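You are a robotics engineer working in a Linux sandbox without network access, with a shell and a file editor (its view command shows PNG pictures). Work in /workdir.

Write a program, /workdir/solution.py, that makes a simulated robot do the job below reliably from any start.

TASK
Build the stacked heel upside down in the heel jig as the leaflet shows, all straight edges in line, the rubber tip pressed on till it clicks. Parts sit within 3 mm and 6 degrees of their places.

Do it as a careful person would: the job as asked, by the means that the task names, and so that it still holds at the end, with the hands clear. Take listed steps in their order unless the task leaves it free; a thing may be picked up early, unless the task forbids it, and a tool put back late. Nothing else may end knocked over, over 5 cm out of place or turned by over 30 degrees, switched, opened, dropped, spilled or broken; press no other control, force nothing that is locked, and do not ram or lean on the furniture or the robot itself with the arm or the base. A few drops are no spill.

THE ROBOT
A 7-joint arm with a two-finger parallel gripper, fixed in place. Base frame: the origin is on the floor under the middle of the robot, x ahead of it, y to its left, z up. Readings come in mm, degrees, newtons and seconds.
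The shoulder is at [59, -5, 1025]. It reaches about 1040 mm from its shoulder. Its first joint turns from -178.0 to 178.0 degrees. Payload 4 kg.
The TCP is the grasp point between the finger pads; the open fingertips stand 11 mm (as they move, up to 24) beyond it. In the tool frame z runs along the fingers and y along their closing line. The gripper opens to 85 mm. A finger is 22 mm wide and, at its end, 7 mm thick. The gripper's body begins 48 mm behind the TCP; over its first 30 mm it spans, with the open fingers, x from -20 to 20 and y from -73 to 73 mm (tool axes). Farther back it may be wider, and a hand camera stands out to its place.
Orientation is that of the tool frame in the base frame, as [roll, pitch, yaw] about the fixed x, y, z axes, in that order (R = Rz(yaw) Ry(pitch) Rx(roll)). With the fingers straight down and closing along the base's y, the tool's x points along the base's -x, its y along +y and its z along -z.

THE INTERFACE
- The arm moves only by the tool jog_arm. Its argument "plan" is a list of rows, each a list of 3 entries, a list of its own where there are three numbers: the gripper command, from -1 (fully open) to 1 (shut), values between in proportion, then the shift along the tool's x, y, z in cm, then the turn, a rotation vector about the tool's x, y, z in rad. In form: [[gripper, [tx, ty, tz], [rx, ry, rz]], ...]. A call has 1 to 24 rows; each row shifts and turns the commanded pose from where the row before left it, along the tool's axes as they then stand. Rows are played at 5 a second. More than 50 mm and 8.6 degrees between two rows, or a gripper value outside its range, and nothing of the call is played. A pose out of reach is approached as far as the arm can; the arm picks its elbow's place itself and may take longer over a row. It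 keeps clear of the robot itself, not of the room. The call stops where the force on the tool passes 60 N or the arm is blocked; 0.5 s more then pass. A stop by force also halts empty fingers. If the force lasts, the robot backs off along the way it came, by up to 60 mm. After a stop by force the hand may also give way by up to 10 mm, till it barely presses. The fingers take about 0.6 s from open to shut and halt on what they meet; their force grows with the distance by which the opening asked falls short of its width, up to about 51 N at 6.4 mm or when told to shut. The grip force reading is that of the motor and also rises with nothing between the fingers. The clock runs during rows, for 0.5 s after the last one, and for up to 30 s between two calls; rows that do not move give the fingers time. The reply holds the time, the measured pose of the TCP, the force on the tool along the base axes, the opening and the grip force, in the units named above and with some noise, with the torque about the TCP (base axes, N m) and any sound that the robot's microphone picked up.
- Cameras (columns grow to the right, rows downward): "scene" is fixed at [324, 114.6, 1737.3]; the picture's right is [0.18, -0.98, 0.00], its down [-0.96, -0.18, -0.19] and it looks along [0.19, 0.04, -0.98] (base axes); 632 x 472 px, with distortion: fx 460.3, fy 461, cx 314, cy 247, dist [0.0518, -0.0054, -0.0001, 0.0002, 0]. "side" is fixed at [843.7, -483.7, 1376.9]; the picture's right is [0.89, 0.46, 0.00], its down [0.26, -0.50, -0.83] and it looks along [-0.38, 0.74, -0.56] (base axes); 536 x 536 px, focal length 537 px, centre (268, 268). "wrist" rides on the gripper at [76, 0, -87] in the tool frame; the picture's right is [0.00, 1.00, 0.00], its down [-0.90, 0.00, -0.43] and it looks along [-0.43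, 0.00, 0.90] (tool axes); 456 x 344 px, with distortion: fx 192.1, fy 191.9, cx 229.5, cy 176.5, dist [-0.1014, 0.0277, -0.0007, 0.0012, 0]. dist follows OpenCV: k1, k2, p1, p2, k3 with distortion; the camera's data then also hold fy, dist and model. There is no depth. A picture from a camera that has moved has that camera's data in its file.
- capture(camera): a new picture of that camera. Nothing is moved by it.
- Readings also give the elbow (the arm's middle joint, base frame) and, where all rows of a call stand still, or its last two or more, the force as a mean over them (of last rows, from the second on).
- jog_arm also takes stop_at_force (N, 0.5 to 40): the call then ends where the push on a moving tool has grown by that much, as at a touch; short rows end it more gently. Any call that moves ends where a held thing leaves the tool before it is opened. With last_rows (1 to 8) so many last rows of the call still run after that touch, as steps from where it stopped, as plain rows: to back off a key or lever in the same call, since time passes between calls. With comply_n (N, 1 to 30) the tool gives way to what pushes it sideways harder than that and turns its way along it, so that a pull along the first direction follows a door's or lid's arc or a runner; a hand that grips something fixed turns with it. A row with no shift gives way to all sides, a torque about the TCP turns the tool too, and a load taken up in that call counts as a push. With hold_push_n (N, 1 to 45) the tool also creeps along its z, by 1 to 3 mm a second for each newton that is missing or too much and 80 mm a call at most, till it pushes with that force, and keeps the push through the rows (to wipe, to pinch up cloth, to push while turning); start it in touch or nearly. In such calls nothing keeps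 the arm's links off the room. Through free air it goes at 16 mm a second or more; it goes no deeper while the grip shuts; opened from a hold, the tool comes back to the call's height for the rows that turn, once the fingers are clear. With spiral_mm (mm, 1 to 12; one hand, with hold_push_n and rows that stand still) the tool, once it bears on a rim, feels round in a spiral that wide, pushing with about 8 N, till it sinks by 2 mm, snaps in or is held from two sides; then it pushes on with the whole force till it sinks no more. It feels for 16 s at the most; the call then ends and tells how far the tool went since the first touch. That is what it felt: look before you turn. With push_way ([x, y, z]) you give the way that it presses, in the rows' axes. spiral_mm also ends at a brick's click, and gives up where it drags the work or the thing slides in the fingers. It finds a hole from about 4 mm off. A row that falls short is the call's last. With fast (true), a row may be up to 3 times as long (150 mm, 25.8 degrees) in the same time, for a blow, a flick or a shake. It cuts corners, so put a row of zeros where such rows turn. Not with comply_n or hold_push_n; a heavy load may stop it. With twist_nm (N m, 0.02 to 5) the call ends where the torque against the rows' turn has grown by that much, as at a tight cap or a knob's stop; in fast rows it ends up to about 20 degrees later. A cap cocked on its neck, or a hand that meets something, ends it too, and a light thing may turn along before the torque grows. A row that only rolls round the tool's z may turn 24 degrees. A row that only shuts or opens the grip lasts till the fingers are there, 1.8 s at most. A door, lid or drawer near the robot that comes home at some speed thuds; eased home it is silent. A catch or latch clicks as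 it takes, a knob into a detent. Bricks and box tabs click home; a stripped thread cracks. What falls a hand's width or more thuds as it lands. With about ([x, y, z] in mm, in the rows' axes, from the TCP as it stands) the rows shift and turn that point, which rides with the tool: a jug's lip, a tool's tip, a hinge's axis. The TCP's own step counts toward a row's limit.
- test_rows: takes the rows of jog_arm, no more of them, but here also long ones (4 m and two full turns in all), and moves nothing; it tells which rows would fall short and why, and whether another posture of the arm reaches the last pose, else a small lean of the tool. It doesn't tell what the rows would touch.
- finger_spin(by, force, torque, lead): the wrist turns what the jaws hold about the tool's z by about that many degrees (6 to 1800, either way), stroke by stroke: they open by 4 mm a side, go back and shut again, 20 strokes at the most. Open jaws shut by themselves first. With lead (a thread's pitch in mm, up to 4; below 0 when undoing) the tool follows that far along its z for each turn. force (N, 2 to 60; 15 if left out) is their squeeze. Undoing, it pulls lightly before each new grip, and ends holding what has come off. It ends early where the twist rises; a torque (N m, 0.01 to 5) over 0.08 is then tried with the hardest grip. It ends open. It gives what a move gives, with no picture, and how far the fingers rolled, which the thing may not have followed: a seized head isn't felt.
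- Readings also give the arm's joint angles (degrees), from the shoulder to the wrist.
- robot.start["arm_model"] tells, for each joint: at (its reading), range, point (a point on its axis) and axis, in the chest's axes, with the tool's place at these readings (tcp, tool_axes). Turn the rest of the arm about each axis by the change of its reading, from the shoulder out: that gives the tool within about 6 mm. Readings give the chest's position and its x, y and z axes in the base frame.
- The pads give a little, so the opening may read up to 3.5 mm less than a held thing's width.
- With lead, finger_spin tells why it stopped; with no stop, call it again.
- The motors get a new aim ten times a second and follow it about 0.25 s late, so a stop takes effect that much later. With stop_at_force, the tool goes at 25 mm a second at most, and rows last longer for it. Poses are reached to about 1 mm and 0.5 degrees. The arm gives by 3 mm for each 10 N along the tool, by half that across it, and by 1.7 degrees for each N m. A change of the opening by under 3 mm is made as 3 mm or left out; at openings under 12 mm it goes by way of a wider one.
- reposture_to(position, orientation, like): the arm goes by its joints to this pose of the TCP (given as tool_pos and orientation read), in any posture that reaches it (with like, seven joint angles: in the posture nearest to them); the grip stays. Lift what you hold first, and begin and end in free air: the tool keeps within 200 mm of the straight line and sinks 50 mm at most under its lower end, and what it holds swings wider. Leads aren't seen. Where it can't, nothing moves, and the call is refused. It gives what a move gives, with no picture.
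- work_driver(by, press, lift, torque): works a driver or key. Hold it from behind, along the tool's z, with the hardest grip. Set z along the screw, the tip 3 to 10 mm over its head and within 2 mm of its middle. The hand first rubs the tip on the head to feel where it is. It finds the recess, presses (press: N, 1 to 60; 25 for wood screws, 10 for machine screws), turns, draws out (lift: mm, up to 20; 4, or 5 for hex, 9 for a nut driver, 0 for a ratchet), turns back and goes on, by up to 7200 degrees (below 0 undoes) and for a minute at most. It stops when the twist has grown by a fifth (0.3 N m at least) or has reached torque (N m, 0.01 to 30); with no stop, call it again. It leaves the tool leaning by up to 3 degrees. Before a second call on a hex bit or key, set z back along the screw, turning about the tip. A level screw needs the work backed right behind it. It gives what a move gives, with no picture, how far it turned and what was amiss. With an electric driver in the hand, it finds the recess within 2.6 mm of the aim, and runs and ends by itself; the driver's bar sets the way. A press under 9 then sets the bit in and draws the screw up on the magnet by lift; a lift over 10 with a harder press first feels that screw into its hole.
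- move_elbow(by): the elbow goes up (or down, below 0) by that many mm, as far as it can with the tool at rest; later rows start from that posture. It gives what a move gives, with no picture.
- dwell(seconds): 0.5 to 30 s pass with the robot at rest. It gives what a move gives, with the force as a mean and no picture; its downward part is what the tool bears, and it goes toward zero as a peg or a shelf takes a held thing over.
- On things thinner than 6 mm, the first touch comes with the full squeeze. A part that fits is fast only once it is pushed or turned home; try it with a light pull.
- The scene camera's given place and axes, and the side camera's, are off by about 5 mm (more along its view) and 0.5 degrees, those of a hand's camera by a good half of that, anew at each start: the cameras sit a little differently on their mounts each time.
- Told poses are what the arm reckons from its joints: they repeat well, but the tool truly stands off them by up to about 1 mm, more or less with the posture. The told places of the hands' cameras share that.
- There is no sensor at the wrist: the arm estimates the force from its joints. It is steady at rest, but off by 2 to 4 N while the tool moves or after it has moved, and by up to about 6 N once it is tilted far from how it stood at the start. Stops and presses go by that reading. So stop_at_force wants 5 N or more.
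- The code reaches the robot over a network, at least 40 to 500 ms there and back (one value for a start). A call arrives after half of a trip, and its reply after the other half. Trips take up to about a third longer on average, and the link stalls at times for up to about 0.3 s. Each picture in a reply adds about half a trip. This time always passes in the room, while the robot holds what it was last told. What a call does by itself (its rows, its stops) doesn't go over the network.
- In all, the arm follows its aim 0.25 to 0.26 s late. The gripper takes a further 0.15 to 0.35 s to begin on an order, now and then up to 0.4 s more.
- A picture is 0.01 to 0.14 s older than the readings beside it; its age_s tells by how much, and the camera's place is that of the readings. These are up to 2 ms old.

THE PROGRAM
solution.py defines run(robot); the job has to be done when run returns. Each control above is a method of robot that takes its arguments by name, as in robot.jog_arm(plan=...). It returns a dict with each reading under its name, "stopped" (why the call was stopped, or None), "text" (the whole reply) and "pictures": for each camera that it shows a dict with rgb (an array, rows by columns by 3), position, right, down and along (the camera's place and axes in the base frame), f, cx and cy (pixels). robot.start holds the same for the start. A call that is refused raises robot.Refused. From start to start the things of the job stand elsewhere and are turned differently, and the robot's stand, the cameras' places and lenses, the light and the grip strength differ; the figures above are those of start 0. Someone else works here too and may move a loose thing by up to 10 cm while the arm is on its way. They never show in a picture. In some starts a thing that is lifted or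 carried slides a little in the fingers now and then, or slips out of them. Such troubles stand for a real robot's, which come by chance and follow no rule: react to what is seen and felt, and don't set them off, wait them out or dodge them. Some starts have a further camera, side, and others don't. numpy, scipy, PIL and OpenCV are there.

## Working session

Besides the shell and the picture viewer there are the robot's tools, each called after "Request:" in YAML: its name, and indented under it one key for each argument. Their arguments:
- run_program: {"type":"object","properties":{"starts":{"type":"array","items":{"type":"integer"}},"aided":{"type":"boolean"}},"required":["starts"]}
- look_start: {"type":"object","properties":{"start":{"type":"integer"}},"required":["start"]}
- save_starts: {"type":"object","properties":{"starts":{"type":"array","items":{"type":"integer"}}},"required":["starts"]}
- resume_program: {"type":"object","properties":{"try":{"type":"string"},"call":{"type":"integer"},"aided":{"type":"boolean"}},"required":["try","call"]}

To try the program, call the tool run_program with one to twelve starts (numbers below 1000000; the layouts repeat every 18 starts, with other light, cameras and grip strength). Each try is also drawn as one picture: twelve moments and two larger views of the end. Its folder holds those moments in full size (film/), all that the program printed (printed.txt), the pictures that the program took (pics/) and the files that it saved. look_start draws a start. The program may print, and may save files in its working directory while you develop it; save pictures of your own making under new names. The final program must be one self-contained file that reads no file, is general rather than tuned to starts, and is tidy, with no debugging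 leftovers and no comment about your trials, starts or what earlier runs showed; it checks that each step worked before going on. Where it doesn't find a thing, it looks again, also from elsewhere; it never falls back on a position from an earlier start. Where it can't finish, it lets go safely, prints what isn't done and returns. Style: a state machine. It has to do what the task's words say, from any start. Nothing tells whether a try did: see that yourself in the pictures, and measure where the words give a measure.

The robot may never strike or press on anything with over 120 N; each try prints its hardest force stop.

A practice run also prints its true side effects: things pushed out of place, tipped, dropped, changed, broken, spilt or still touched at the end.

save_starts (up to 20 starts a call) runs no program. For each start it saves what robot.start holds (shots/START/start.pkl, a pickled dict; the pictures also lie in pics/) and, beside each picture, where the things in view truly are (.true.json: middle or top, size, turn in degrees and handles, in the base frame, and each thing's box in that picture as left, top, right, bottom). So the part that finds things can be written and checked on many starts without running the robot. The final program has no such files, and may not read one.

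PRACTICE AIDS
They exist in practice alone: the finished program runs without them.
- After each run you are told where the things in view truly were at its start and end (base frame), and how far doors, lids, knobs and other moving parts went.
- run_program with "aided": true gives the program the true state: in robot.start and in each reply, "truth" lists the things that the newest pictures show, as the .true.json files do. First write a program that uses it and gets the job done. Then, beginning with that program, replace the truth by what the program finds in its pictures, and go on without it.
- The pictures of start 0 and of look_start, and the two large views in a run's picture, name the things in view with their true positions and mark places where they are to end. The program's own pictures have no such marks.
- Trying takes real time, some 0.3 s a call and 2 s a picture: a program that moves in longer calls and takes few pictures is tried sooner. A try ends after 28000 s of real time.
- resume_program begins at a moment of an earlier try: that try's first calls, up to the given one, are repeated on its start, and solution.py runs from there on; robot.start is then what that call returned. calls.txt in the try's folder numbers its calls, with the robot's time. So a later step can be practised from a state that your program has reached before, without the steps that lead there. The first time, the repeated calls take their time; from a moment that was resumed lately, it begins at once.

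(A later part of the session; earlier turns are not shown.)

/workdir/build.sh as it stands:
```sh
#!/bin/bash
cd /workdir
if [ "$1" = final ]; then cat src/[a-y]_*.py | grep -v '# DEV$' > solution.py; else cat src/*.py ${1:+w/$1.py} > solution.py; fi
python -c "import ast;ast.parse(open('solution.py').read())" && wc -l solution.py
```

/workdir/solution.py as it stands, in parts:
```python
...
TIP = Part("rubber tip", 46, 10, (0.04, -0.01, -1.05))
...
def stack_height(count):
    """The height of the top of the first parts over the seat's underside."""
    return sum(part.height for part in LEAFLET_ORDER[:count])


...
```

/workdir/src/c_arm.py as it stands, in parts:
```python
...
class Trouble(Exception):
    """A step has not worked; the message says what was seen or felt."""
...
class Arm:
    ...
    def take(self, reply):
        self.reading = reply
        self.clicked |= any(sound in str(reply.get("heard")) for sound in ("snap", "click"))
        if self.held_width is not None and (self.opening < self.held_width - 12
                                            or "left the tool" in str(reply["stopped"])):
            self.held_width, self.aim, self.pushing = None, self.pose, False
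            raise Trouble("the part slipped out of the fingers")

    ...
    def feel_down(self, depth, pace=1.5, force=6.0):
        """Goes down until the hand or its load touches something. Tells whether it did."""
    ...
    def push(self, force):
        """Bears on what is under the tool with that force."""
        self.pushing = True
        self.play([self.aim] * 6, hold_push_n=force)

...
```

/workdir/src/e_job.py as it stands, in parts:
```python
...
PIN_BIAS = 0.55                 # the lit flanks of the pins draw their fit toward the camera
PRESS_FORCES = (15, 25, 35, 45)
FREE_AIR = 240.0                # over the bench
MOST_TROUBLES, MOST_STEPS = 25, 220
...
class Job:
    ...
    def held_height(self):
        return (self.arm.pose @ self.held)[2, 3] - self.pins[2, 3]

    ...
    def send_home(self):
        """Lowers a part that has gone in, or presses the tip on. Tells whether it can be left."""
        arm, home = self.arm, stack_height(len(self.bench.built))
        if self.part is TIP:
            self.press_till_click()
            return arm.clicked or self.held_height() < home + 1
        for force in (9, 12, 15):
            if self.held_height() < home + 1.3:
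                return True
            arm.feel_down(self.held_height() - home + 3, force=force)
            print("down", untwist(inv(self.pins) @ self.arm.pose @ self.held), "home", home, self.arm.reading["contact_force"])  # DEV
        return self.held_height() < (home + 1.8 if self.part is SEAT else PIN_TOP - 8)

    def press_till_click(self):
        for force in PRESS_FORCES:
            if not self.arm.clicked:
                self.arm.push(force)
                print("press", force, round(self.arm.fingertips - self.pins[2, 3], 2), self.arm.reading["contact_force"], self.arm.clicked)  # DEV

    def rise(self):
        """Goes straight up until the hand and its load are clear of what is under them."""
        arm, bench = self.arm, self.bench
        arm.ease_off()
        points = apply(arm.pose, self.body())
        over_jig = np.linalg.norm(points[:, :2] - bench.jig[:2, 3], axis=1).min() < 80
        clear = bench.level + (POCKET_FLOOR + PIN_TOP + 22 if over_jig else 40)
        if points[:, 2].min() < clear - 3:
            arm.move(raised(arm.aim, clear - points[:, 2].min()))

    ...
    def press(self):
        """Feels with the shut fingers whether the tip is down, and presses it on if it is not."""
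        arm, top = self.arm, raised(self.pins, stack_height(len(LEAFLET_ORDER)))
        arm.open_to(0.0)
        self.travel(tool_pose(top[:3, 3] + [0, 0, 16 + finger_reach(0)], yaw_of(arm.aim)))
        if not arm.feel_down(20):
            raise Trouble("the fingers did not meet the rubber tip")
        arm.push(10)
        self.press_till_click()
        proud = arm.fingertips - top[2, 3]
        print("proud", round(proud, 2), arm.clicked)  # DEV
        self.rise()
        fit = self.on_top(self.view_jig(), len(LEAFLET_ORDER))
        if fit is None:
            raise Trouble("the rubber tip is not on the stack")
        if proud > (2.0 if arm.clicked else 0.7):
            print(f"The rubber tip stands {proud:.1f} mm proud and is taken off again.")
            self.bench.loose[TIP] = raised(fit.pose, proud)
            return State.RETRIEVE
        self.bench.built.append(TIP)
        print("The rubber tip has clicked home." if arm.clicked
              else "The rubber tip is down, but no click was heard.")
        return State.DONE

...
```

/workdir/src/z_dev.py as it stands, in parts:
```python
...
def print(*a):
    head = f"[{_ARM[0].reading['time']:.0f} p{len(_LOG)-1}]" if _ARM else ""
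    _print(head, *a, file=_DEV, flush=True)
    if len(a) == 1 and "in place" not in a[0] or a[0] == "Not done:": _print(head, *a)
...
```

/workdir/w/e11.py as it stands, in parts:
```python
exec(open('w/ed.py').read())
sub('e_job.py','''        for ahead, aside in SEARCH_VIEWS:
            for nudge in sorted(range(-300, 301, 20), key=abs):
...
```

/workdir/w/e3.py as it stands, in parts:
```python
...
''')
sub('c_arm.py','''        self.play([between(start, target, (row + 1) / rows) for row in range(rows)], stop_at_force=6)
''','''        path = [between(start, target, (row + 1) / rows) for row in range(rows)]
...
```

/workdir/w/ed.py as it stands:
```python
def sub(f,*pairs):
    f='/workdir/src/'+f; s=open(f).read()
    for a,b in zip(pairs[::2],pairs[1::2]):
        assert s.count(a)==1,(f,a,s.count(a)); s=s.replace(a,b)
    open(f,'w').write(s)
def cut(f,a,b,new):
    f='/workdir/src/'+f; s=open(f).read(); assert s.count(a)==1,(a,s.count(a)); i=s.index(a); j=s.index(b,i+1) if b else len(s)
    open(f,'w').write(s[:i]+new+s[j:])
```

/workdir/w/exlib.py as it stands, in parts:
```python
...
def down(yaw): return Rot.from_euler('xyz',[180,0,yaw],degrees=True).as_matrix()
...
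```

```bash
cd /workdir && sed -n 1,140p src/a_geometry.py
```

```text
"""Builds the stacked heel upside down in its jig: seat, five lifts, rubber tip.

Lengths are in mm and angles in degrees. A pose is a 4 x 4 matrix in the base frame. The frame of
a part has its origin on its underside, midway between its holes, with y toward the round end.
"""
import itertools
from dataclasses import dataclass
from enum import Enum, auto
from functools import lru_cache

import cv2
import numpy as np
from scipy import ndimage
from scipy.optimize import least_squares, linear_sum_assignment
from scipy.spatial.transform import Rotation

# ------------------------------------------------------------------ the things of the job

BENCH_HEIGHT = 740.0                # first guess only: the fingers feel for the true height
PIN_LINE, WAIST = 24.0, 26.0        # from the straight edge to the holes and to the widest place
PIN_X, PIN_RADIUS, PIN_TOP, HOLE_RADIUS = 11.0, 3.1, 58.0, 4.25
PLATE_TOP, POCKET_FLOOR, POCKET_PLAY = 17.0, 12.0, 1.9
PLATE_HALF, EAR_END, EAR_HALF, EAR_TOP = (54.3, 49.1), 74.0, 12.0, 8.0


@dataclass(frozen=True)
class Part:
    name: str
    width: float
    height: float
    colour: tuple                   # log(R/G), log(B/G), log(brightness), relative to the bench

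    @property
    def length(self):
        return self.width + 2

    @property
    def middle(self):
        return np.array([0.0, self.length / 2 - PIN_LINE, 0.0])

    @property
    def core(self):
        return self.middle + [0, 0, self.height / 2]


SEAT = Part("heel seat", 58, 14, (0.25, -0.28, -0.20))
TIP = Part("rubber tip", 46, 10, (0.04, -0.01, -1.05))
LEAFLET_ORDER = (
    SEAT,
    Part("brown lift", 56, 8, (0.27, -0.155, -0.56)),
    Part("cream lift", 54, 8, (0.05, -0.085, 0.20)),
    Part("red lift", 52, 8, (0.73, 0.01, -0.48)),
    Part("tan lift", 50, 8, (0.19, -0.25, -0.03)),
    Part("blue lift", 48, 8, (-0.16, 0.33, -0.42)),
    TIP,
)


def stack_height(count):
    """The height of the top of the first parts over the seat's underside."""
    return sum(part.height for part in LEAFLET_ORDER[:count])


# ------------------------------------------------------------------ poses


def make_pose(position, angles=(0, 0, 0)):
    pose = np.eye(4)
    pose[:3, :3] = Rotation.from_euler("xyz", angles, degrees=True).as_matrix()
    pose[:3, 3] = position
    return pose


def twist(six):
    """The small motion given by a shift and a rotation vector."""
    pose = np.eye(4)
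    pose[:3, :3] = cv2.Rodrigues(np.radians(np.asarray(six[3:], float)))[0]
    pose[:3, 3] = six[:3]
    return pose


def untwist(pose):
    return np.r_[pose[:3, 3], Rotation.from_matrix(pose[:3, :3]).as_rotvec(degrees=True)]


def shifted(pose, by):
    pose = pose.copy()
    pose[:3, 3] += by
    return pose


def raised(pose, by):
    return shifted(pose, (0, 0, by))


def apply(pose, points):
    return np.asarray(points, float) @ pose[:3, :3].T + pose[:3, 3]


def inv(pose):
    return np.linalg.inv(pose)


def yaw_of(pose):
    return np.degrees(np.arctan2(pose[1, 0], pose[0, 0]))


def tilt_of(pose):
    return np.degrees(np.arccos(np.clip(pose[2, 2], -1, 1)))


def turned_over(part, pose):
    return pose @ twist([0, 0, part.height, 0, 180, 0])


def laid_flat(pose, level):
    return make_pose([*pose[:2, 3], level], (0, 0, yaw_of(pose)))


def wrap(angle):
    return (angle + 180) % 360 - 180


def heading(yaw):
    return np.array([np.cos(np.radians(yaw)), np.sin(np.radians(yaw)), 0.0])


def gap(a, b):
    """The level distance between two poses."""
    return np.hypot(*(a[:2, 3] - b[:2, 3]))


def at_height(points, z):
    return np.c_[points, np.broadcast_to(z, len(points))]


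# ------------------------------------------------------------------ shapes and their visible edges


def heel_polygon(width, grown=0.0):
```

```bash
cd /workdir && cat > w/tipentry.py <<'E'
import glob,re
for f in sorted(glob.glob('runs/02[5-9]*/dev.txt')+glob.glob('runs/030*/dev.txt')):
    L=open(f).read().split('\n')
    out=[]
    for i,l in enumerate(L):
        if ' entry ' in l:
            m=re.findall(r'\[([^\]]*)\]',l)
            v=[float(x) for x in m[2].split()]
            fz=float(m[3].split(',')[2])
            if fz>7 and v[2]>53:
                nxt=next((k for k in L[i+1:i+3] if 'press' in k),None)
                out.append((v[2],'in' if nxt else 'NO'))
    print(f.split('/')[1],out)
E
python w/tipentry.py | awk '{printf "%s | ", $0} NR%2==0{print ""}' | cut -c1-260; sed -n 95,125p runs/030_start125/dev.txt | cut -c1-170
```

```text
025_start1 [(55.73, 'in')] | 025_start10 [(56.06, 'in')] | 
025_start16 [(55.13, 'in')] | 025_start2 [(55.53, 'in')] | 
025_start4 [(55.24, 'in')] | 025_start6 [(55.54, 'in')] | 
026_start1 [(56.16, 'in')] | 026_start11 [(55.46, 'in')] | 
026_start6 [(55.75, 'in')] | 026_start7 [(55.47, 'in')] | 
026_start8 [(55.36, 'in')] | 026_start9 [(55.63, 'in')] | 
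027_start60 [(55.71, 'in')] | 027_start61 [(55.43, 'in')] | 
027_start62 [(55.54, 'in')] | 027_start63 [(54.96, 'in')] | 
027_start64 [(55.71, 'in')] | 027_start65 [(55.76, 'in')] | 
027_start66 [(55.32, 'in')] | 027_start67 [(55.28, 'in')] | 
027_start68 [(55.73, 'in')] | 027_start69 [(55.52, 'in')] | 
027_start70 [] | 027_start71 [(55.43, 'in')] | 
028_start100 [] | 028_start101 [(55.6, 'in')] | 
028_start102 [(56.06, 'in')] | 028_start103 [(55.8, 'in')] | 
028_start104 [(55.65, 'in')] | 028_start105 [(55.6, 'in')] | 
028_start106 [(56.69, 'in')] | 028_start107 [(55.59, 'in')] | 
028_start108 [(55.16, 'in')] | 028_start109 [(55.8, 'in')] | 
028_start110 [(55.88, 'in')] | 028_start111 [(55.15, 'in')] | 
029_start100 [(55.3, 'in')] | 029_start112 [(55.63, 'in')] | 
029_start113 [(55.49, 'in')] | 029_start114 [(56.25, 'in')] | 
029_start115 [(54.84, 'in')] | 029_start116 [(55.45, 'in')] | 
029_start117 [(55.59, 'in')] | 029_start118 [(55.56, 'in')] | 
029_start119 [(55.47, 'in')] | 029_start120 [(55.51, 'in')] | 
029_start121 [(55.25, 'in')] | 029_start122 [(55.69, 'in')] | 
030_start119 [(55.98, 'in')] | 030_start123 [(55.15, 'in')] | 
030_start124 [(55.1, 'in')] | 030_start125 [(55.54, 'in')] | 
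030_start126 [(55.27, 'in')] | 030_start127 [(54.97, 'in')] | 
030_start128 [(55.33, 'in')] | 030_start129 [(55.58, 'in')] | 
030_start130 [(55.19, 'in')] | 030_start131 [(55.55, 'in')] | 
030_start132 [(55.52, 'in')] | 030_start133 [(55.77, 'in')] | 
[341 p47] entry [-0.  0.] [ 0.39  0.47 52.61 -0.04 -0.01  0.01] [0.7, -2.2, 0.4]
[343 p47] down [ 0.31  0.57 46.01 -0.14  0.19  0.01] home 46 [-0.2, -2.3, 4.7]
[349 p48] top [-0.32 -0.12  0.22] 0.7 [-0.15  0.34 -0.64] 1.0 blue lift
[349 p48] pins [-1.04  1.18 -0.25] 0.89 [-0.52  1.17 -0.26]
[349 p48] The blue lift is in place.
[359 p49] holes 0.98 42
[360 p49] grasp 90 0 12 True
[366 p49] ground True 0.3
[368 p50] pre [-0.27  0.22 -0.12 -0.1  -0.1  -0.03]
[373 p51] shut 43.9 46.0 [ 1.72  0.45  0.    0.    0.   -0.35] 0.64
[380 p52] held [ 0.29 -0.25  0.   -0.24  0.   -0.08] 0.93
[380 p52] top [-0.62 -0.2   0.06] 0.89 [-0.15  0.34 -0.61] 0.8 blue lift
[380 p52] pins [-0.8   1.32 -0.24] 0.85 [-0.78  0.81 -0.25]
[384 p53] held [ 0.31 -0.43 -0.02  1.45 -0.    0.14] 0.84
[384 p53] line [ 0.43 -0.28  0.42  1.63  0.13 -0.03]
[386 p54] held [ 0.25 -0.42 -0.02  1.38 -0.    0.29] 0.84
[386 p54] line [-0.51 -0.21  0.06  0.36  0.01  0.41]
[393 p54] entry [0. 0.] [ 0.55  0.99 55.54  0.62 -0.01  0.42] [-0.6, -2.3, 9.1]
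[395 p54] press 15 55.65 [-3.3, -4.7, 17.0] False
[397 p54] press 25 55.51 [-6.2, -6.4, 24.7] False
[397 p54]    ! {'heard': 'snap'} [545.9, 362.3, 826.5] 45.9 [32.1, 52.6, -9.6, 65.8, 8.5, 62.6, 2.7]
[399 p54] press 35 53.15 [-7.5, -10.7, 34.9] True
[407 p55] top [ 0.48  0.35 -0.16] 0.73 [ 0.04 -0.01 -1.16] 0.4 rubber tip
[413 p55] PRESS: the fingers did not meet the rubber tip.
[438 p59] search [543.19 360.23 739.44] 0.91 [544.02 361.19 805.66  -0.87   0.11 -45.21]
[442 p60] top [ 0.53  0.66 -0.27] 0.76 [ 0.05 -0.01 -1.17] 0.5 rubber tip
[451 p60] proud 0.48 True
[456 p61] top [ 0.69  0.52 -0.23] 0.7 [ 0.05 -0.   -1.16] 0.4 rubber tip
[456 p61] The rubber tip has clicked home.
[464 p61] The heel is built.
```

```bash
cd /workdir && cp -r src w/src_bak5 && cat > w/p.py <<'E'
exec(open('w/ed.py').read())
sub('c_arm.py','''        self.reading = reply
        self.clicked |= any(sound in str(reply.get("heard")) for sound in ("snap", "click"))
''','''        self.reading, heard = reply, str(reply.get("heard"))
        self.clicked = (self.clicked or "snap" in heard or "click" in heard) and "pop" not in heard
''')
sub('e_job.py','''        """Lowers a part that has gone in, or presses the tip on. Tells whether it can be left."""
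        arm, home = self.arm, stack_height(len(self.bench.built))
        if self.part is TIP:
            self.press_till_click()
            return arm.clicked or self.held_height() < home + 1
''','''        """Lowers a part that has gone in. Tells whether it can be left."""
        arm, home = self.arm, stack_height(len(self.bench.built))
        if self.part is TIP:            # pressed on after letting go, lest the grip pull it off
            return True
''')
cut('e_job.py','    def press_till_click(self):','    def rise(self):','')
sub('e_job.py','''        """Feels with the shut fingers whether the tip is down, and presses it on if it is not."""''',
'''        """Presses on the tip with the shut fingers, ever harder, till it clicks and is down."""''')
sub('e_job.py','''        if not arm.feel_down(20):
            raise Trouble("the fingers did not meet the rubber tip")
        arm.push(10)
        self.press_till_click()
        proud = arm.fingertips - top[2, 3]
        print("proud", round(proud, 2), arm.clicked)  # DEV
''','''        if not arm.feel_down(24):
            raise Trouble("the fingers did not meet the rubber tip")
        for force in PRESS_FORCES:
            arm.push(force)
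            proud = arm.fingertips - top[2, 3]
            print("proud", force, round(proud, 2), arm.clicked, arm.reading["contact_force"])  # DEV
            if arm.clicked and proud < FLUSH:
                break
''')
sub('e_job.py','if proud > (2.0 if arm.clicked else 0.7):','if proud > (2.0 if arm.clicked else FLUSH):')
sub('e_job.py','''PRESS_FORCES = (15, 25, 35, 45)
''','''PRESS_FORCES = (15, 25, 35, 45, 45)
FLUSH = 0.7                     # the most that a tip which is down feels higher than it should
''')
E
python w/p.py; cat w/ed.py; ./build.sh; grep -n "press_till" solution.py; sed -n '/def send_home/,/def rise/p;/def press(/,/def recover/p' solution.py
```

```text
def sub(f,*pairs):
    f='/workdir/src/'+f; s=open(f).read()
    for a,b in zip(pairs[::2],pairs[1::2]):
        assert s.count(a)==1,(f,a,s.count(a)); s=s.replace(a,b)
    open(f,'w').write(s)
def cut(f,a,b,new):
    f='/workdir/src/'+f; s=open(f).read(); assert s.count(a)==1,(a,s.count(a)); i=s.index(a); j=s.index(b,i+1) if b else len(s)
    open(f,'w').write(s[:i]+new+s[j:])
1958 solution.py
    def send_home(self):
        """Lowers a part that has gone in. Tells whether it can be left."""
        arm, home = self.arm, stack_height(len(self.bench.built))
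        if self.part is TIP:            # pressed on after letting go, lest the grip pull it off
            return True
        for force in (9, 12, 15):
            if self.held_height() < home + 1.3:
                return True
            arm.feel_down(self.held_height() - home + 3, force=force)
            print("down", untwist(inv(self.pins) @ self.arm.pose @ self.held), "home", home, self.arm.reading["contact_force"])  # DEV
        return self.held_height() < (home + 1.8 if self.part is SEAT else PIN_TOP - 8)

    def rise(self):
    def press(self):
        """Presses on the tip with the shut fingers, ever harder, till it clicks and is down."""
        arm, top = self.arm, raised(self.pins, stack_height(len(LEAFLET_ORDER)))
        arm.open_to(0.0)
        self.travel(tool_pose(top[:3, 3] + [0, 0, 16 + finger_reach(0)], yaw_of(arm.aim)))
        if not arm.feel_down(24):
            raise Trouble("the fingers did not meet the rubber tip")
        for force in PRESS_FORCES:
            arm.push(force)
            proud = arm.fingertips - top[2, 3]
            print("proud", force, round(proud, 2), arm.clicked, arm.reading["contact_force"])  # DEV
            if arm.clicked and proud < FLUSH:
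                break
        self.rise()
        fit = self.on_top(self.view_jig(), len(LEAFLET_ORDER))
        if fit is None:
            raise Trouble("the rubber tip is not on the stack")
        if proud > (2.0 if arm.clicked else FLUSH):
            print(f"The rubber tip stands {proud:.1f} mm proud and is taken off again.")
            self.bench.loose[TIP] = raised(fit.pose, proud)
            return State.RETRIEVE
        self.bench.built.append(TIP)
        print("The rubber tip has clicked home." if arm.clicked
              else "The rubber tip is down, but no click was heard.")
        return State.DONE

    def recover(self):
```

Request:
run_program:
  starts: [129,125,134,135,136,137,138,139,140,141,142,143]

```text
start 129: the program ran to its end; ended at 458 s after 285 calls; force stops 0; side effects: none; picture: runs/031_start129/film.png
truly, at the start (base frame, mm): heel seat middle [392.0, 396.0, 769.0], turned -102.0 degrees; heel lift middle [576.0, 329.0, 744.0], turned 132.0 degrees; heel lift middle [215.0, 354.0, 744.0], turned 48.0 degrees; heel lift middle [428.0, 129.0, 744.0], turned -94.0 degrees; heel lift middle [376.0, 262.0, 744.0], turned -59.0 degrees; heel lift middle [542.0, 138.0, 744.0], turned -30.0 degrees; rubber heel tip middle [701.0, 56.0, 745.0], turned -48.0 degrees; letter s type middle [247.0, 488.0, 752.0], turned -40.0 degrees; letter t type middle [205.0, 445.0, 752.0], turned -35.0 degrees; letter r type middle [290.0, 530.0, 752.0], turned 131.0 degrees; letter u type middle [205.0, 530.0, 752.0], turned -130.0 degrees; letter a type middle [163.0, 488.0, 752.0], turned 135.0 degrees; letter e type middle [247.0, 573.0, 752.0], turned 45.0 degrees; thumb nut middle [304.0, 601.0, 747.0], turned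 -135.0 degrees; leaflet middle [677.0, 493.0, 873.0], turned -45.0 degrees
truly, at the end (base frame, mm): heel seat middle [514.0, 259.0, 781.0], turned -45.0 degrees; heel lift middle [514.0, 259.0, 770.0], turned -45.0 degrees; heel lift middle [513.0, 258.0, 778.0], turned -44.0 degrees; heel lift middle [512.0, 257.0, 786.0], turned -45.0 degrees; heel lift middle [512.0, 257.0, 794.0], turned -45.0 degrees; heel lift middle [512.0, 256.0, 802.0], turned -45.0 degrees; rubber heel tip middle [510.0, 255.0, 812.0], turned -44.0 degrees
[449 p52] The rubber tip has clicked home.
[458 p52] The heel is built.

start 125: the program ran to its end; ended at 417 s after 301 calls; force stops 0; side effects: none; picture: runs/031_start125/film.png
truly, at the start (base frame, mm): heel seat middle [431.0, 329.0, 769.0], turned -39.0 degrees; heel lift middle [750.0, 31.0, 744.0], turned -106.0 degrees; heel lift middle [310.0, 434.0, 744.0], turned 7.0 degrees; heel lift middle [759.0, 257.0, 744.0], turned -72.0 degrees; heel lift middle [494.0, 261.0, 744.0], turned -180.0 degrees; heel lift middle [647.0, 315.0, 744.0], turned -172.0 degrees; rubber heel tip middle [594.0, 156.0, 745.0], turned -169.0 degrees
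truly, at the end (base frame, mm): heel seat middle [550.0, 366.0, 781.0], turned -45.0 degrees; heel lift middle [549.0, 366.0, 770.0], turned -45.0 degrees; heel lift middle [548.0, 364.0, 778.0], turned -45.0 degrees; heel lift middle [547.0, 364.0, 786.0], turned -45.0 degrees; heel lift middle [547.0, 363.0, 794.0], turned -47.0 degrees; heel lift middle [547.0, 362.0, 802.0], turned -45.0 degrees; rubber heel tip middle [545.0, 362.0, 812.0], turned -45.0 degrees
[410 p54] The rubber tip has clicked home.
[417 p54] The heel is built.

start 134: the program ran to its end; ended at 370 s after 279 calls; force stops 0; side effects: none; picture: runs/031_start134/film.png
truly, at the start (base frame, mm): heel seat middle [411.0, 305.0, 769.0], turned 8.0 degrees; heel lift middle [627.0, 343.0, 744.0], turned -149.0 degrees; heel lift middle [463.0, 496.0, 744.0], turned -134.0 degrees; heel lift middle [715.0, 215.0, 744.0], turned 118.0 degrees; heel lift middle [348.0, 239.0, 744.0], turned -41.0 degrees; heel lift middle [552.0, 91.0, 744.0], turned -126.0 degrees; rubber heel tip middle [676.0, 35.0, 745.0], turned -139.0 degrees
truly, at the end (base frame, mm): heel seat middle [585.0, 260.0, 781.0], turned -45.0 degrees; heel lift middle [584.0, 260.0, 770.0], turned -45.0 degrees; heel lift middle [584.0, 259.0, 778.0], turned -45.0 degrees; heel lift middle [583.0, 258.0, 786.0], turned -45.0 degrees; heel lift middle [582.0, 257.0, 794.0], turned -45.0 degrees; heel lift middle [581.0, 257.0, 802.0], turned -45.0 degrees; rubber heel tip middle [581.0, 256.0, 812.0], turned -45.0 degrees
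[363 p51] The rubber tip has clicked home.
[370 p51] The heel is built.

start 135: the program ran to its end; ended at 462 s after 321 calls; force stops 0; side effects: none; picture: runs/031_start135/film.png
truly, at the start (base frame, mm): heel seat middle [154.0, 442.0, 769.0], turned -145.0 degrees; heel lift middle [174.0, 326.0, 744.0], turned 85.0 degrees; heel lift middle [472.0, 415.0, 744.0], turned -41.0 degrees; heel lift middle [293.0, 131.0, 744.0], turned -129.0 degrees; heel lift middle [410.0, 140.0, 744.0], turned -115.0 degrees; heel lift middle [681.0, 149.0, 744.0], turned 7.0 degrees; rubber heel tip middle [526.0, 231.0, 745.0], turned -26.0 degrees; letter s type middle [141.0, 523.0, 752.0], turned -40.0 degrees; letter t type middle [99.0, 481.0, 752.0], turned -35.0 degrees; letter r type middle [184.0, 566.0, 752.0], turned 131.0 degrees; letter u type middle [99.0, 566.0, 752.0], turned -130.0 degrees; letter a type middle [56.0, 523.0, 752.0], turned 135.0 degrees; letter e type middle [141.0, 608.0, 752.0], turned 45.0 degrees; thumb nut middle [198.0, 636.0, 747.0], turned -135.0 degrees; leaflet middle [617.0, 476.0, 873.0], turned -45.0 degrees
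truly, at the end (base frame, mm): heel seat middle [408.0, 295.0, 781.0], turned -45.0 degrees; heel lift middle [408.0, 295.0, 770.0], turned -45.0 degrees; heel lift middle [407.0, 294.0, 778.0], turned -45.0 degrees; heel lift middle [406.0, 294.0, 786.0], turned -45.0 degrees; heel lift middle [405.0, 293.0, 794.0], turned -45.0 degrees; heel lift middle [405.0, 292.0, 802.0], turned -45.0 degrees; rubber heel tip middle [404.0, 291.0, 812.0], turned -45.0 degrees
[454 p57] The rubber tip has clicked home.
[461 p57] The heel is built.

start 136: the program ran to its end; ended at 569 s after 377 calls; force stops 0; side effects: none; picture: runs/031_start136/film.png
truly, at the start (base frame, mm): heel seat middle [346.0, 353.0, 769.0], turned 142.0 degrees; heel lift middle [544.0, 501.0, 744.0], turned -102.0 degrees; heel lift middle [592.0, 428.0, 744.0], turned -37.0 degrees; heel lift middle [675.0, 374.0, 744.0], turned 27.0 degrees; heel lift middle [245.0, 477.0, 744.0], turned 47.0 degrees; heel lift middle [559.0, 201.0, 744.0], turned -133.0 degrees; rubber heel tip middle [778.0, 178.0, 745.0], turned 172.0 degrees; letter t type middle [240.0, 552.0, 752.0], turned -35.0 degrees; letter a type middle [198.0, 594.0, 752.0], turned 135.0 degrees; letter s type middle [283.0, 594.0, 752.0], turned -40.0 degrees; letter u type middle [240.0, 636.0, 752.0], turned -130.0 degrees; letter r type middle [325.0, 636.0, 752.0], turned 131.0 degrees; letter e type middle [283.0, 679.0, 752.0], turned 45.0 degrees; thumb nut middle [339.0, 707.0, 747.0], turned -135.0 degrees
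truly, at the end (base frame, mm): heel seat middle [550.0, 366.0, 781.0], turned -45.0 degrees; heel lift middle [549.0, 365.0, 770.0], turned -45.0 degrees; heel lift middle [549.0, 364.0, 778.0], turned -45.0 degrees; heel lift middle [547.0, 364.0, 786.0], turned -45.0 degrees; heel lift middle [547.0, 363.0, 794.0], turned -45.0 degrees; heel lift middle [546.0, 363.0, 802.0], turned -45.0 degrees; rubber heel tip middle [545.0, 361.0, 812.0], turned -45.0 degrees
[330 p42] PLACE: the part slipped out of the fingers.
[560 p69] The rubber tip has clicked home.
[568 p69] The heel is built.

start 137: the program ran to its end; ended at 531 s after 329 calls; force stops 0; side effects: none; picture: runs/031_start137/film.png
truly, at the start (base frame, mm): heel seat middle [453.0, 496.0, 769.0], turned -35.0 degrees; heel lift middle [560.0, 55.0, 744.0], turned -98.0 degrees; heel lift middle [357.0, 240.0, 744.0], turned 7.0 degrees; heel lift middle [871.0, 10.0, 744.0], turned -59.0 degrees; heel lift middle [678.0, 233.0, 744.0], turned 105.0 degrees; heel lift middle [484.0, 336.0, 744.0], turned -159.0 degrees; rubber heel tip middle [674.0, -100.0, 745.0], turned -145.0 degrees; letter a type middle [198.0, 453.0, 752.0], turned 135.0 degrees; letter t type middle [240.0, 410.0, 752.0], turned -35.0 degrees; letter u type middle [240.0, 495.0, 752.0], turned -130.0 degrees; letter s type middle [283.0, 453.0, 752.0], turned -40.0 degrees; letter e type middle [283.0, 537.0, 752.0], turned 45.0 degrees; letter r type middle [325.0, 495.0, 752.0], turned 131.0 degrees; thumb nut middle [339.0, 566.0, 747.0], turned -135.0 degrees; type chase middle [115.0, 624.0, 760.0], turned -45.0 degrees; locking bar middle [204.0, 713.0, 744.0], turned -45.0 degrees
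truly, at the end (base frame, mm): heel seat middle [550.0, 224.0, 781.0], turned -45.0 degrees; heel lift middle [549.0, 224.0, 770.0], turned -45.0 degrees; heel lift middle [548.0, 223.0, 778.0], turned -45.0 degrees; heel lift middle [547.0, 222.0, 786.0], turned -45.0 degrees; heel lift middle [546.0, 222.0, 794.0], turned -45.0 degrees; heel lift middle [546.0, 221.0, 802.0], turned -45.0 degrees; rubber heel tip middle [545.0, 220.0, 812.0], turned -47.0 degrees
[236 p27] PICK: the red lift is no longer between the fingers.
[522 p60] The rubber tip has clicked home.
[531 p60] The heel is built.

start 138: the program ran to its end; ended at 403 s after 311 calls; force stops 0; side effects: none; picture: runs/031_start138/film.png
truly, at the start (base frame, mm): heel seat middle [594.0, 144.0, 769.0], turned 170.0 degrees; heel lift middle [505.0, 102.0, 744.0], turned -60.0 degrees; heel lift middle [466.0, 405.0, 744.0], turned 62.0 degrees; heel lift middle [449.0, 200.0, 744.0], turned -131.0 degrees; heel lift middle [288.0, 333.0, 744.0], turned 96.0 degrees; heel lift middle [785.0, 243.0, 744.0], turned -10.0 degrees; rubber heel tip middle [699.0, 6.0, 745.0], turned 156.0 degrees
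truly, at the end (base frame, mm): heel seat middle [514.0, 260.0, 781.0], turned -45.0 degrees; heel lift middle [514.0, 259.0, 770.0], turned -45.0 degrees; heel lift middle [513.0, 259.0, 778.0], turned -45.0 degrees; heel lift middle [512.0, 258.0, 786.0], turned -45.0 degrees; heel lift middle [511.0, 257.0, 794.0], turned -46.0 degrees; heel lift middle [510.0, 257.0, 802.0], turned -45.0 degrees; rubber heel tip middle [510.0, 255.0, 812.0], turned -46.0 degrees
[396 p55] The rubber tip has clicked home.
[403 p55] The heel is built.

start 139: the program ran to its end; ended at 560 s after 401 calls; force stops 0; side effects: none; picture: runs/031_start139/film.png
truly, at the start (base frame, mm): heel seat middle [768.0, 280.0, 769.0], turned -139.0 degrees; heel lift middle [634.0, 62.0, 744.0], turned -156.0 degrees; heel lift middle [431.0, 310.0, 744.0], turned -88.0 degrees; heel lift middle [911.0, 154.0, 744.0], turned 103.0 degrees; heel lift middle [571.0, 445.0, 744.0], turned -4.0 degrees; heel lift middle [583.0, 154.0, 744.0], turned -64.0 degrees; rubber heel tip middle [513.0, 234.0, 745.0], turned 140.0 degrees
truly, at the end (base frame, mm): heel seat middle [656.0, 259.0, 781.0], turned -45.0 degrees; heel lift middle [655.0, 259.0, 770.0], turned -46.0 degrees; heel lift middle [655.0, 258.0, 778.0], turned -46.0 degrees; heel lift middle [654.0, 258.0, 786.0], turned -46.0 degrees; heel lift middle [653.0, 257.0, 794.0], turned -46.0 degrees; heel lift middle [652.0, 256.0, 802.0], turned -46.0 degrees; rubber heel tip middle [652.0, 255.0, 812.0], turned -47.0 degrees
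[198 p25] PLACE: the part slipped out of the fingers.
[294 p38] SHIFT: the part slipped out of the fingers.
[552 p72] The rubber tip has clicked home.
[560 p72] The heel is built.

start 140: the program ran to its end; ended at 429 s after 345 calls; force stops 0; side effects: none; picture: runs/031_start140/film.png
truly, at the start (base frame, mm): heel seat middle [400.0, 365.0, 769.0], turned 103.0 degrees; heel lift middle [610.0, 101.0, 744.0], turned -79.0 degrees; heel lift middle [578.0, 323.0, 744.0], turned 179.0 degrees; heel lift middle [418.0, 191.0, 744.0], turned -44.0 degrees; heel lift middle [323.0, 289.0, 744.0], turned 45.0 degrees; heel lift middle [647.0, 224.0, 744.0], turned 81.0 degrees; rubber heel tip middle [510.0, 24.0, 745.0], turned 129.0 degrees
truly, at the end (base frame, mm): heel seat middle [514.0, 259.0, 781.0], turned -45.0 degrees; heel lift middle [514.0, 259.0, 770.0], turned -45.0 degrees; heel lift middle [514.0, 258.0, 778.0], turned -45.0 degrees; heel lift middle [512.0, 258.0, 786.0], turned -44.0 degrees; heel lift middle [512.0, 256.0, 794.0], turned -45.0 degrees; heel lift middle [511.0, 256.0, 802.0], turned -45.0 degrees; rubber heel tip middle [510.0, 255.0, 812.0], turned -46.0 degrees
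[203 p29] PICK: the fingers did not come down beside the red lift.
[423 p63] The rubber tip has clicked home.
[429 p63] The heel is built.

start 141: the program ran to its end; ended at 380 s after 300 calls; force stops 0; side effects: none; picture: runs/031_start141/film.png
truly, at the start (base frame, mm): heel seat middle [465.0, 214.0, 769.0], turned 139.0 degrees; heel lift middle [714.0, 182.0, 744.0], turned 0.0 degrees; heel lift middle [350.0, 264.0, 744.0], turned 135.0 degrees; heel lift middle [704.0, -60.0, 744.0], turned -122.0 degrees; heel lift middle [436.0, 371.0, 744.0], turned -28.0 degrees; heel lift middle [521.0, 161.0, 744.0], turned -56.0 degrees; rubber heel tip middle [570.0, 39.0, 745.0], turned 160.0 degrees
truly, at the end (base frame, mm): heel seat middle [585.0, 260.0, 781.0], turned -45.0 degrees; heel lift middle [585.0, 259.0, 770.0], turned -45.0 degrees; heel lift middle [584.0, 258.0, 778.0], turned -45.0 degrees; heel lift middle [583.0, 258.0, 786.0], turned -45.0 degrees; heel lift middle [583.0, 257.0, 794.0], turned -45.0 degrees; heel lift middle [582.0, 256.0, 802.0], turned -44.0 degrees; rubber heel tip middle [581.0, 255.0, 812.0], turned -45.0 degrees
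[373 p55] The rubber tip has clicked home.
[380 p55] The heel is built.

start 142: the program ran to its end; ended at 388 s after 297 calls; force stops 0; side effects: none; picture: runs/031_start142/film.png
truly, at the start (base frame, mm): heel seat middle [405.0, 592.0, 769.0], turned -88.0 degrees; heel lift middle [670.0, 106.0, 744.0], turned -135.0 degrees; heel lift middle [473.0, 402.0, 744.0], turned 132.0 degrees; heel lift middle [601.0, 202.0, 744.0], turned -129.0 degrees; heel lift middle [353.0, 243.0, 744.0], turned 48.0 degrees; heel lift middle [561.0, 72.0, 744.0], turned -137.0 degrees; rubber heel tip middle [636.0, 19.0, 745.0], turned -7.0 degrees; letter t type middle [170.0, 481.0, 752.0], turned -35.0 degrees; letter s type middle [212.0, 523.0, 752.0], turned -40.0 degrees; letter a type middle [127.0, 523.0, 752.0], turned 135.0 degrees; letter r type middle [254.0, 566.0, 752.0], turned 131.0 degrees; letter u type middle [170.0, 566.0, 752.0], turned -130.0 degrees; letter e type middle [212.0, 608.0, 752.0], turned 45.0 degrees; thumb nut middle [269.0, 636.0, 747.0], turned -135.0 degrees
truly, at the end (base frame, mm): heel seat middle [479.0, 295.0, 781.0], turned -45.0 degrees; heel lift middle [478.0, 295.0, 770.0], turned -45.0 degrees; heel lift middle [477.0, 294.0, 778.0], turned -45.0 degrees; heel lift middle [476.0, 293.0, 786.0], turned -45.0 degrees; heel lift middle [476.0, 292.0, 794.0], turned -45.0 degrees; heel lift middle [476.0, 291.0, 802.0], turned -45.0 degrees; rubber heel tip middle [475.0, 291.0, 812.0], turned -45.0 degrees
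[381 p53] The rubber tip has clicked home.
[388 p53] The heel is built.

start 143: the program ran to its end; ended at 526 s after 312 calls; force stops 0; side effects: none; picture: runs/031_start143/film.png
truly, at the start (base frame, mm): heel seat middle [431.0, 329.0, 769.0], turned -39.0 degrees; heel lift middle [750.0, 31.0, 744.0], turned -106.0 degrees; heel lift middle [310.0, 434.0, 744.0], turned 7.0 degrees; heel lift middle [759.0, 257.0, 744.0], turned -72.0 degrees; heel lift middle [494.0, 261.0, 744.0], turned -180.0 degrees; heel lift middle [647.0, 315.0, 744.0], turned -172.0 degrees; rubber heel tip middle [594.0, 156.0, 745.0], turned -169.0 degrees; letter t type middle [240.0, 552.0, 752.0], turned -35.0 degrees; letter a type middle [198.0, 594.0, 752.0], turned 135.0 degrees; letter s type middle [283.0, 594.0, 752.0], turned -40.0 degrees; letter u type middle [240.0, 636.0, 752.0], turned -130.0 degrees; letter r type middle [325.0, 636.0, 752.0], turned 131.0 degrees; letter e type middle [283.0, 679.0, 752.0], turned 45.0 degrees; type chase middle [115.0, 765.0, 760.0], turned -45.0 degrees; thumb nut middle [339.0, 707.0, 747.0], turned -135.0 degrees
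truly, at the end (base frame, mm): heel seat middle [550.0, 366.0, 781.0], turned -45.0 degrees; heel lift middle [549.0, 365.0, 770.0], turned -46.0 degrees; heel lift middle [548.0, 364.0, 778.0], turned -46.0 degrees; heel lift middle [547.0, 364.0, 786.0], turned -46.0 degrees; heel lift middle [546.0, 363.0, 794.0], turned -46.0 degrees; heel lift middle [546.0, 362.0, 802.0], turned -47.0 degrees; rubber heel tip middle [545.0, 362.0, 812.0], turned -45.0 degrees
[516 p56] The rubber tip has clicked home.
[526 p56] The heel is built.
```

```bash
cd /workdir; for f in runs/031_start1*; do echo "== $f"; grep -E "proud|heard" $f/dev.txt | cut -c1-90 | tail -7; done; grep -n -B6 -A12 "did not come down" runs/031_start140/dev.txt | cut -c1-170
```

```text
== runs/031_start125
[401 p53] proud 15 1.5 False [-5.0, -3.9, 15.2]
[403 p53] proud 25 1.1 False [-6.1, -6.9, 24.4]
[403 p53]    ! {'heard': 'snap'} [543.6, 361.4, 839.8] 0.0 [32.3, 51.2, -9.7, 66.3, 8.9, 6
[405 p53] proud 35 0.1 True [-10.5, -10.4, 39.6]
== runs/031_start129
[439 p51] proud 15 1.56 False [-2.2, -2.0, 16.0]
[442 p51] proud 25 1.02 False [-5.7, -2.3, 26.4]
[442 p51]    ! {'heard': 'snap'} [510.1, 254.1, 840.4] 0.0 [34.5, 40.3, 8.7, 88.7, -7.4, 5
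[444 p51] proud 35 0.38 True [-12.7, -6.0, 39.3]
== runs/031_start134
[356 p50] proud 15 1.26 False [-0.7, -0.9, 13.4]
[356 p50]    ! {'heard': 'snap'} [580.4, 254.5, 839.8] 0.0 [18.1, 48.6, -15.5, 73.1, 13.6,
[358 p50] proud 25 -0.02 True [-6.2, -3.2, 22.7]
== runs/031_start135
[446 p56] proud 15 1.3 False [-1.9, -1.4, 15.3]
[446 p56]    ! {'heard': 'snap'} [404.4, 290.7, 839.9] 0.0 [48.2, 33.8, 12.3, 102.7, -10.0
[448 p56] proud 25 0.12 True [-4.5, -5.2, 24.3]
== runs/031_start136
[550 p68] proud 15 1.32 False [-1.6, -3.5, 15.5]
[552 p68] proud 25 1.1 False [-4.0, -5.3, 25.8]
[552 p68]    ! {'heard': 'snap'} [545.4, 361.7, 840.1] 0.0 [32.4, 51.2, -9.1, 66.0, 8.2, 6
[554 p68] proud 35 -0.08 True [-10.0, -9.0, 35.0]
== runs/031_start137
[512 p59] proud 15 1.42 False [-2.1, -2.4, 14.1]
[514 p59] proud 25 1.1 False [-6.0, -2.8, 27.0]
[514 p59]    ! {'heard': 'snap'} [545.8, 221.1, 840.1] 0.0 [15.5, 43.4, -15.4, 84.1, 13.1,
[516 p59] proud 35 0.22 True [-9.0, -3.9, 35.6]
== runs/031_start138
[388 p54] proud 15 1.44 False [-6.1, -3.6, 15.1]
[389 p54] proud 25 1.24 False [-7.1, -4.6, 25.8]
[389 p54]    ! {'heard': 'snap'} [510.2, 254.6, 840.0] 0.0 [6.8, 47.4, -40.2, 87.3, 34.4, 
[391 p54] proud 35 0.14 True [-12.5, -7.7, 37.2]
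== runs/031_start139
[542 p71] proud 15 1.58 False [-5.7, -3.0, 14.9]
[544 p71] proud 25 1.36 False [-8.4, -5.0, 25.2]
[544 p71]    ! {'heard': 'snap'} [652.6, 255.0, 840.8] 0.0 [18.0, 57.3, -13.4, 53.4, 11.9,
[546 p71] proud 35 0.28 True [-12.2, -5.9, 36.0]
== runs/031_start140
[416 p62] proud 15 1.4 False [-3.8, -3.0, 14.0]
[416 p62]    ! {'heard': 'snap'} [510.8, 256.7, 840.4] 0.0 [21.9, 41.4, -12.7, 87.6, 10.6,
[418 p62] proud 25 0.02 True [-8.3, -5.0, 25.8]
== runs/031_start141
[367 p54] proud 15 1.22 False [-6.3, -2.6, 14.5]
[367 p54]    ! {'heard': 'snap'} [580.4, 255.3, 839.9] 0.0 [20.4, 48.1, -11.0, 73.0, 9.6, 
[368 p54] proud 25 0.02 True [-8.9, -4.5, 24.9]
== runs/031_start142
[372 p52] proud 15 1.42 False [-5.0, -1.9, 15.1]
[374 p52] proud 25 0.92 False [-6.9, -5.1, 26.2]
[374 p52]    ! {'heard': 'snap'} [472.4, 291.5, 840.0] 0.0 [27.8, 40.0, -12.2, 90.6, 10.4,
[376 p52] proud 35 0.0 True [-10.9, -7.1, 44.1]
== runs/031_start143
[506 p55] proud 15 1.58 False [-4.0, -3.0, 16.5]
[508 p55] proud 25 1.38 False [-7.1, -5.2, 25.9]
[508 p55]    ! {'heard': 'snap'} [545.6, 361.9, 840.2] 0.0 [32.6, 51.2, -8.3, 65.8, 7.1, 6
[510 p55] proud 35 0.0 True [-9.9, -8.9, 34.0]
53-[187 p27] down [ 0.07  0.36 22.14 -0.15  0.01 -0.23] home 22 [-3.2, -1.4, 5.9]
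54-[193 p28] top [ 0.28  2.47 -0.12] 0.71 [ 0.09 -0.11  0.13] 0.9 cream lift
55-[193 p28] pins [-0.51  0.08  0.13] 0.67 [-0.35 -0.2   0.08]
56-[193 p28] The cream lift is in place.
57-[197 p29] grasp 90 0 12 True
58-[202 p29] ground True 7.51
59:[203 p29] PICK: the fingers did not come down beside the red lift.
60-[223 p33] search [373.8  220.66 740.14] 0.98 [374.34 221.03 740.14   0.     0.   -39.51]
61-[229 p34] grasp 90 0 12 True
62-[235 p34] ground True 0.06
63-[237 p35] pre [-0.3  -1.04 -0.82 -0.1  -0.1  -0.29]
64-[241 p36] shut 52.0 52.0 [ 0.51 -0.13  0.    0.    0.   -0.22] 0.94
65-[245 p37] held [-0.02 -0.04 -0.    0.07  0.   -0.05] 0.87
66-[245 p37] top [0.49 1.33 0.09] 0.75 [ 0.09 -0.12  0.09] 1.0 cream lift
67-[245 p37] pins [-1.09  0.88  0.17] 0.59 [-0.72  0.06  0.13]
68-[248 p38] held [ 0.02  0.02  0.01 -0.19  0.   -0.07] 0.9
69-[248 p38] line [ 0.24  0.35 -0.08 -0.1  -0.19 -0.18]
70-[252 p38] entry [0. 0.] [ 0.05  0.01 52.83 -0.15 -0.16 -0.22] [-1.3, -0.4, 0.6]
71-[255 p38] down [ 0.36  0.08 30.23 -0.15 -0.06 -0.22] home 30 [-1.6, -0.7, 4.9]
```

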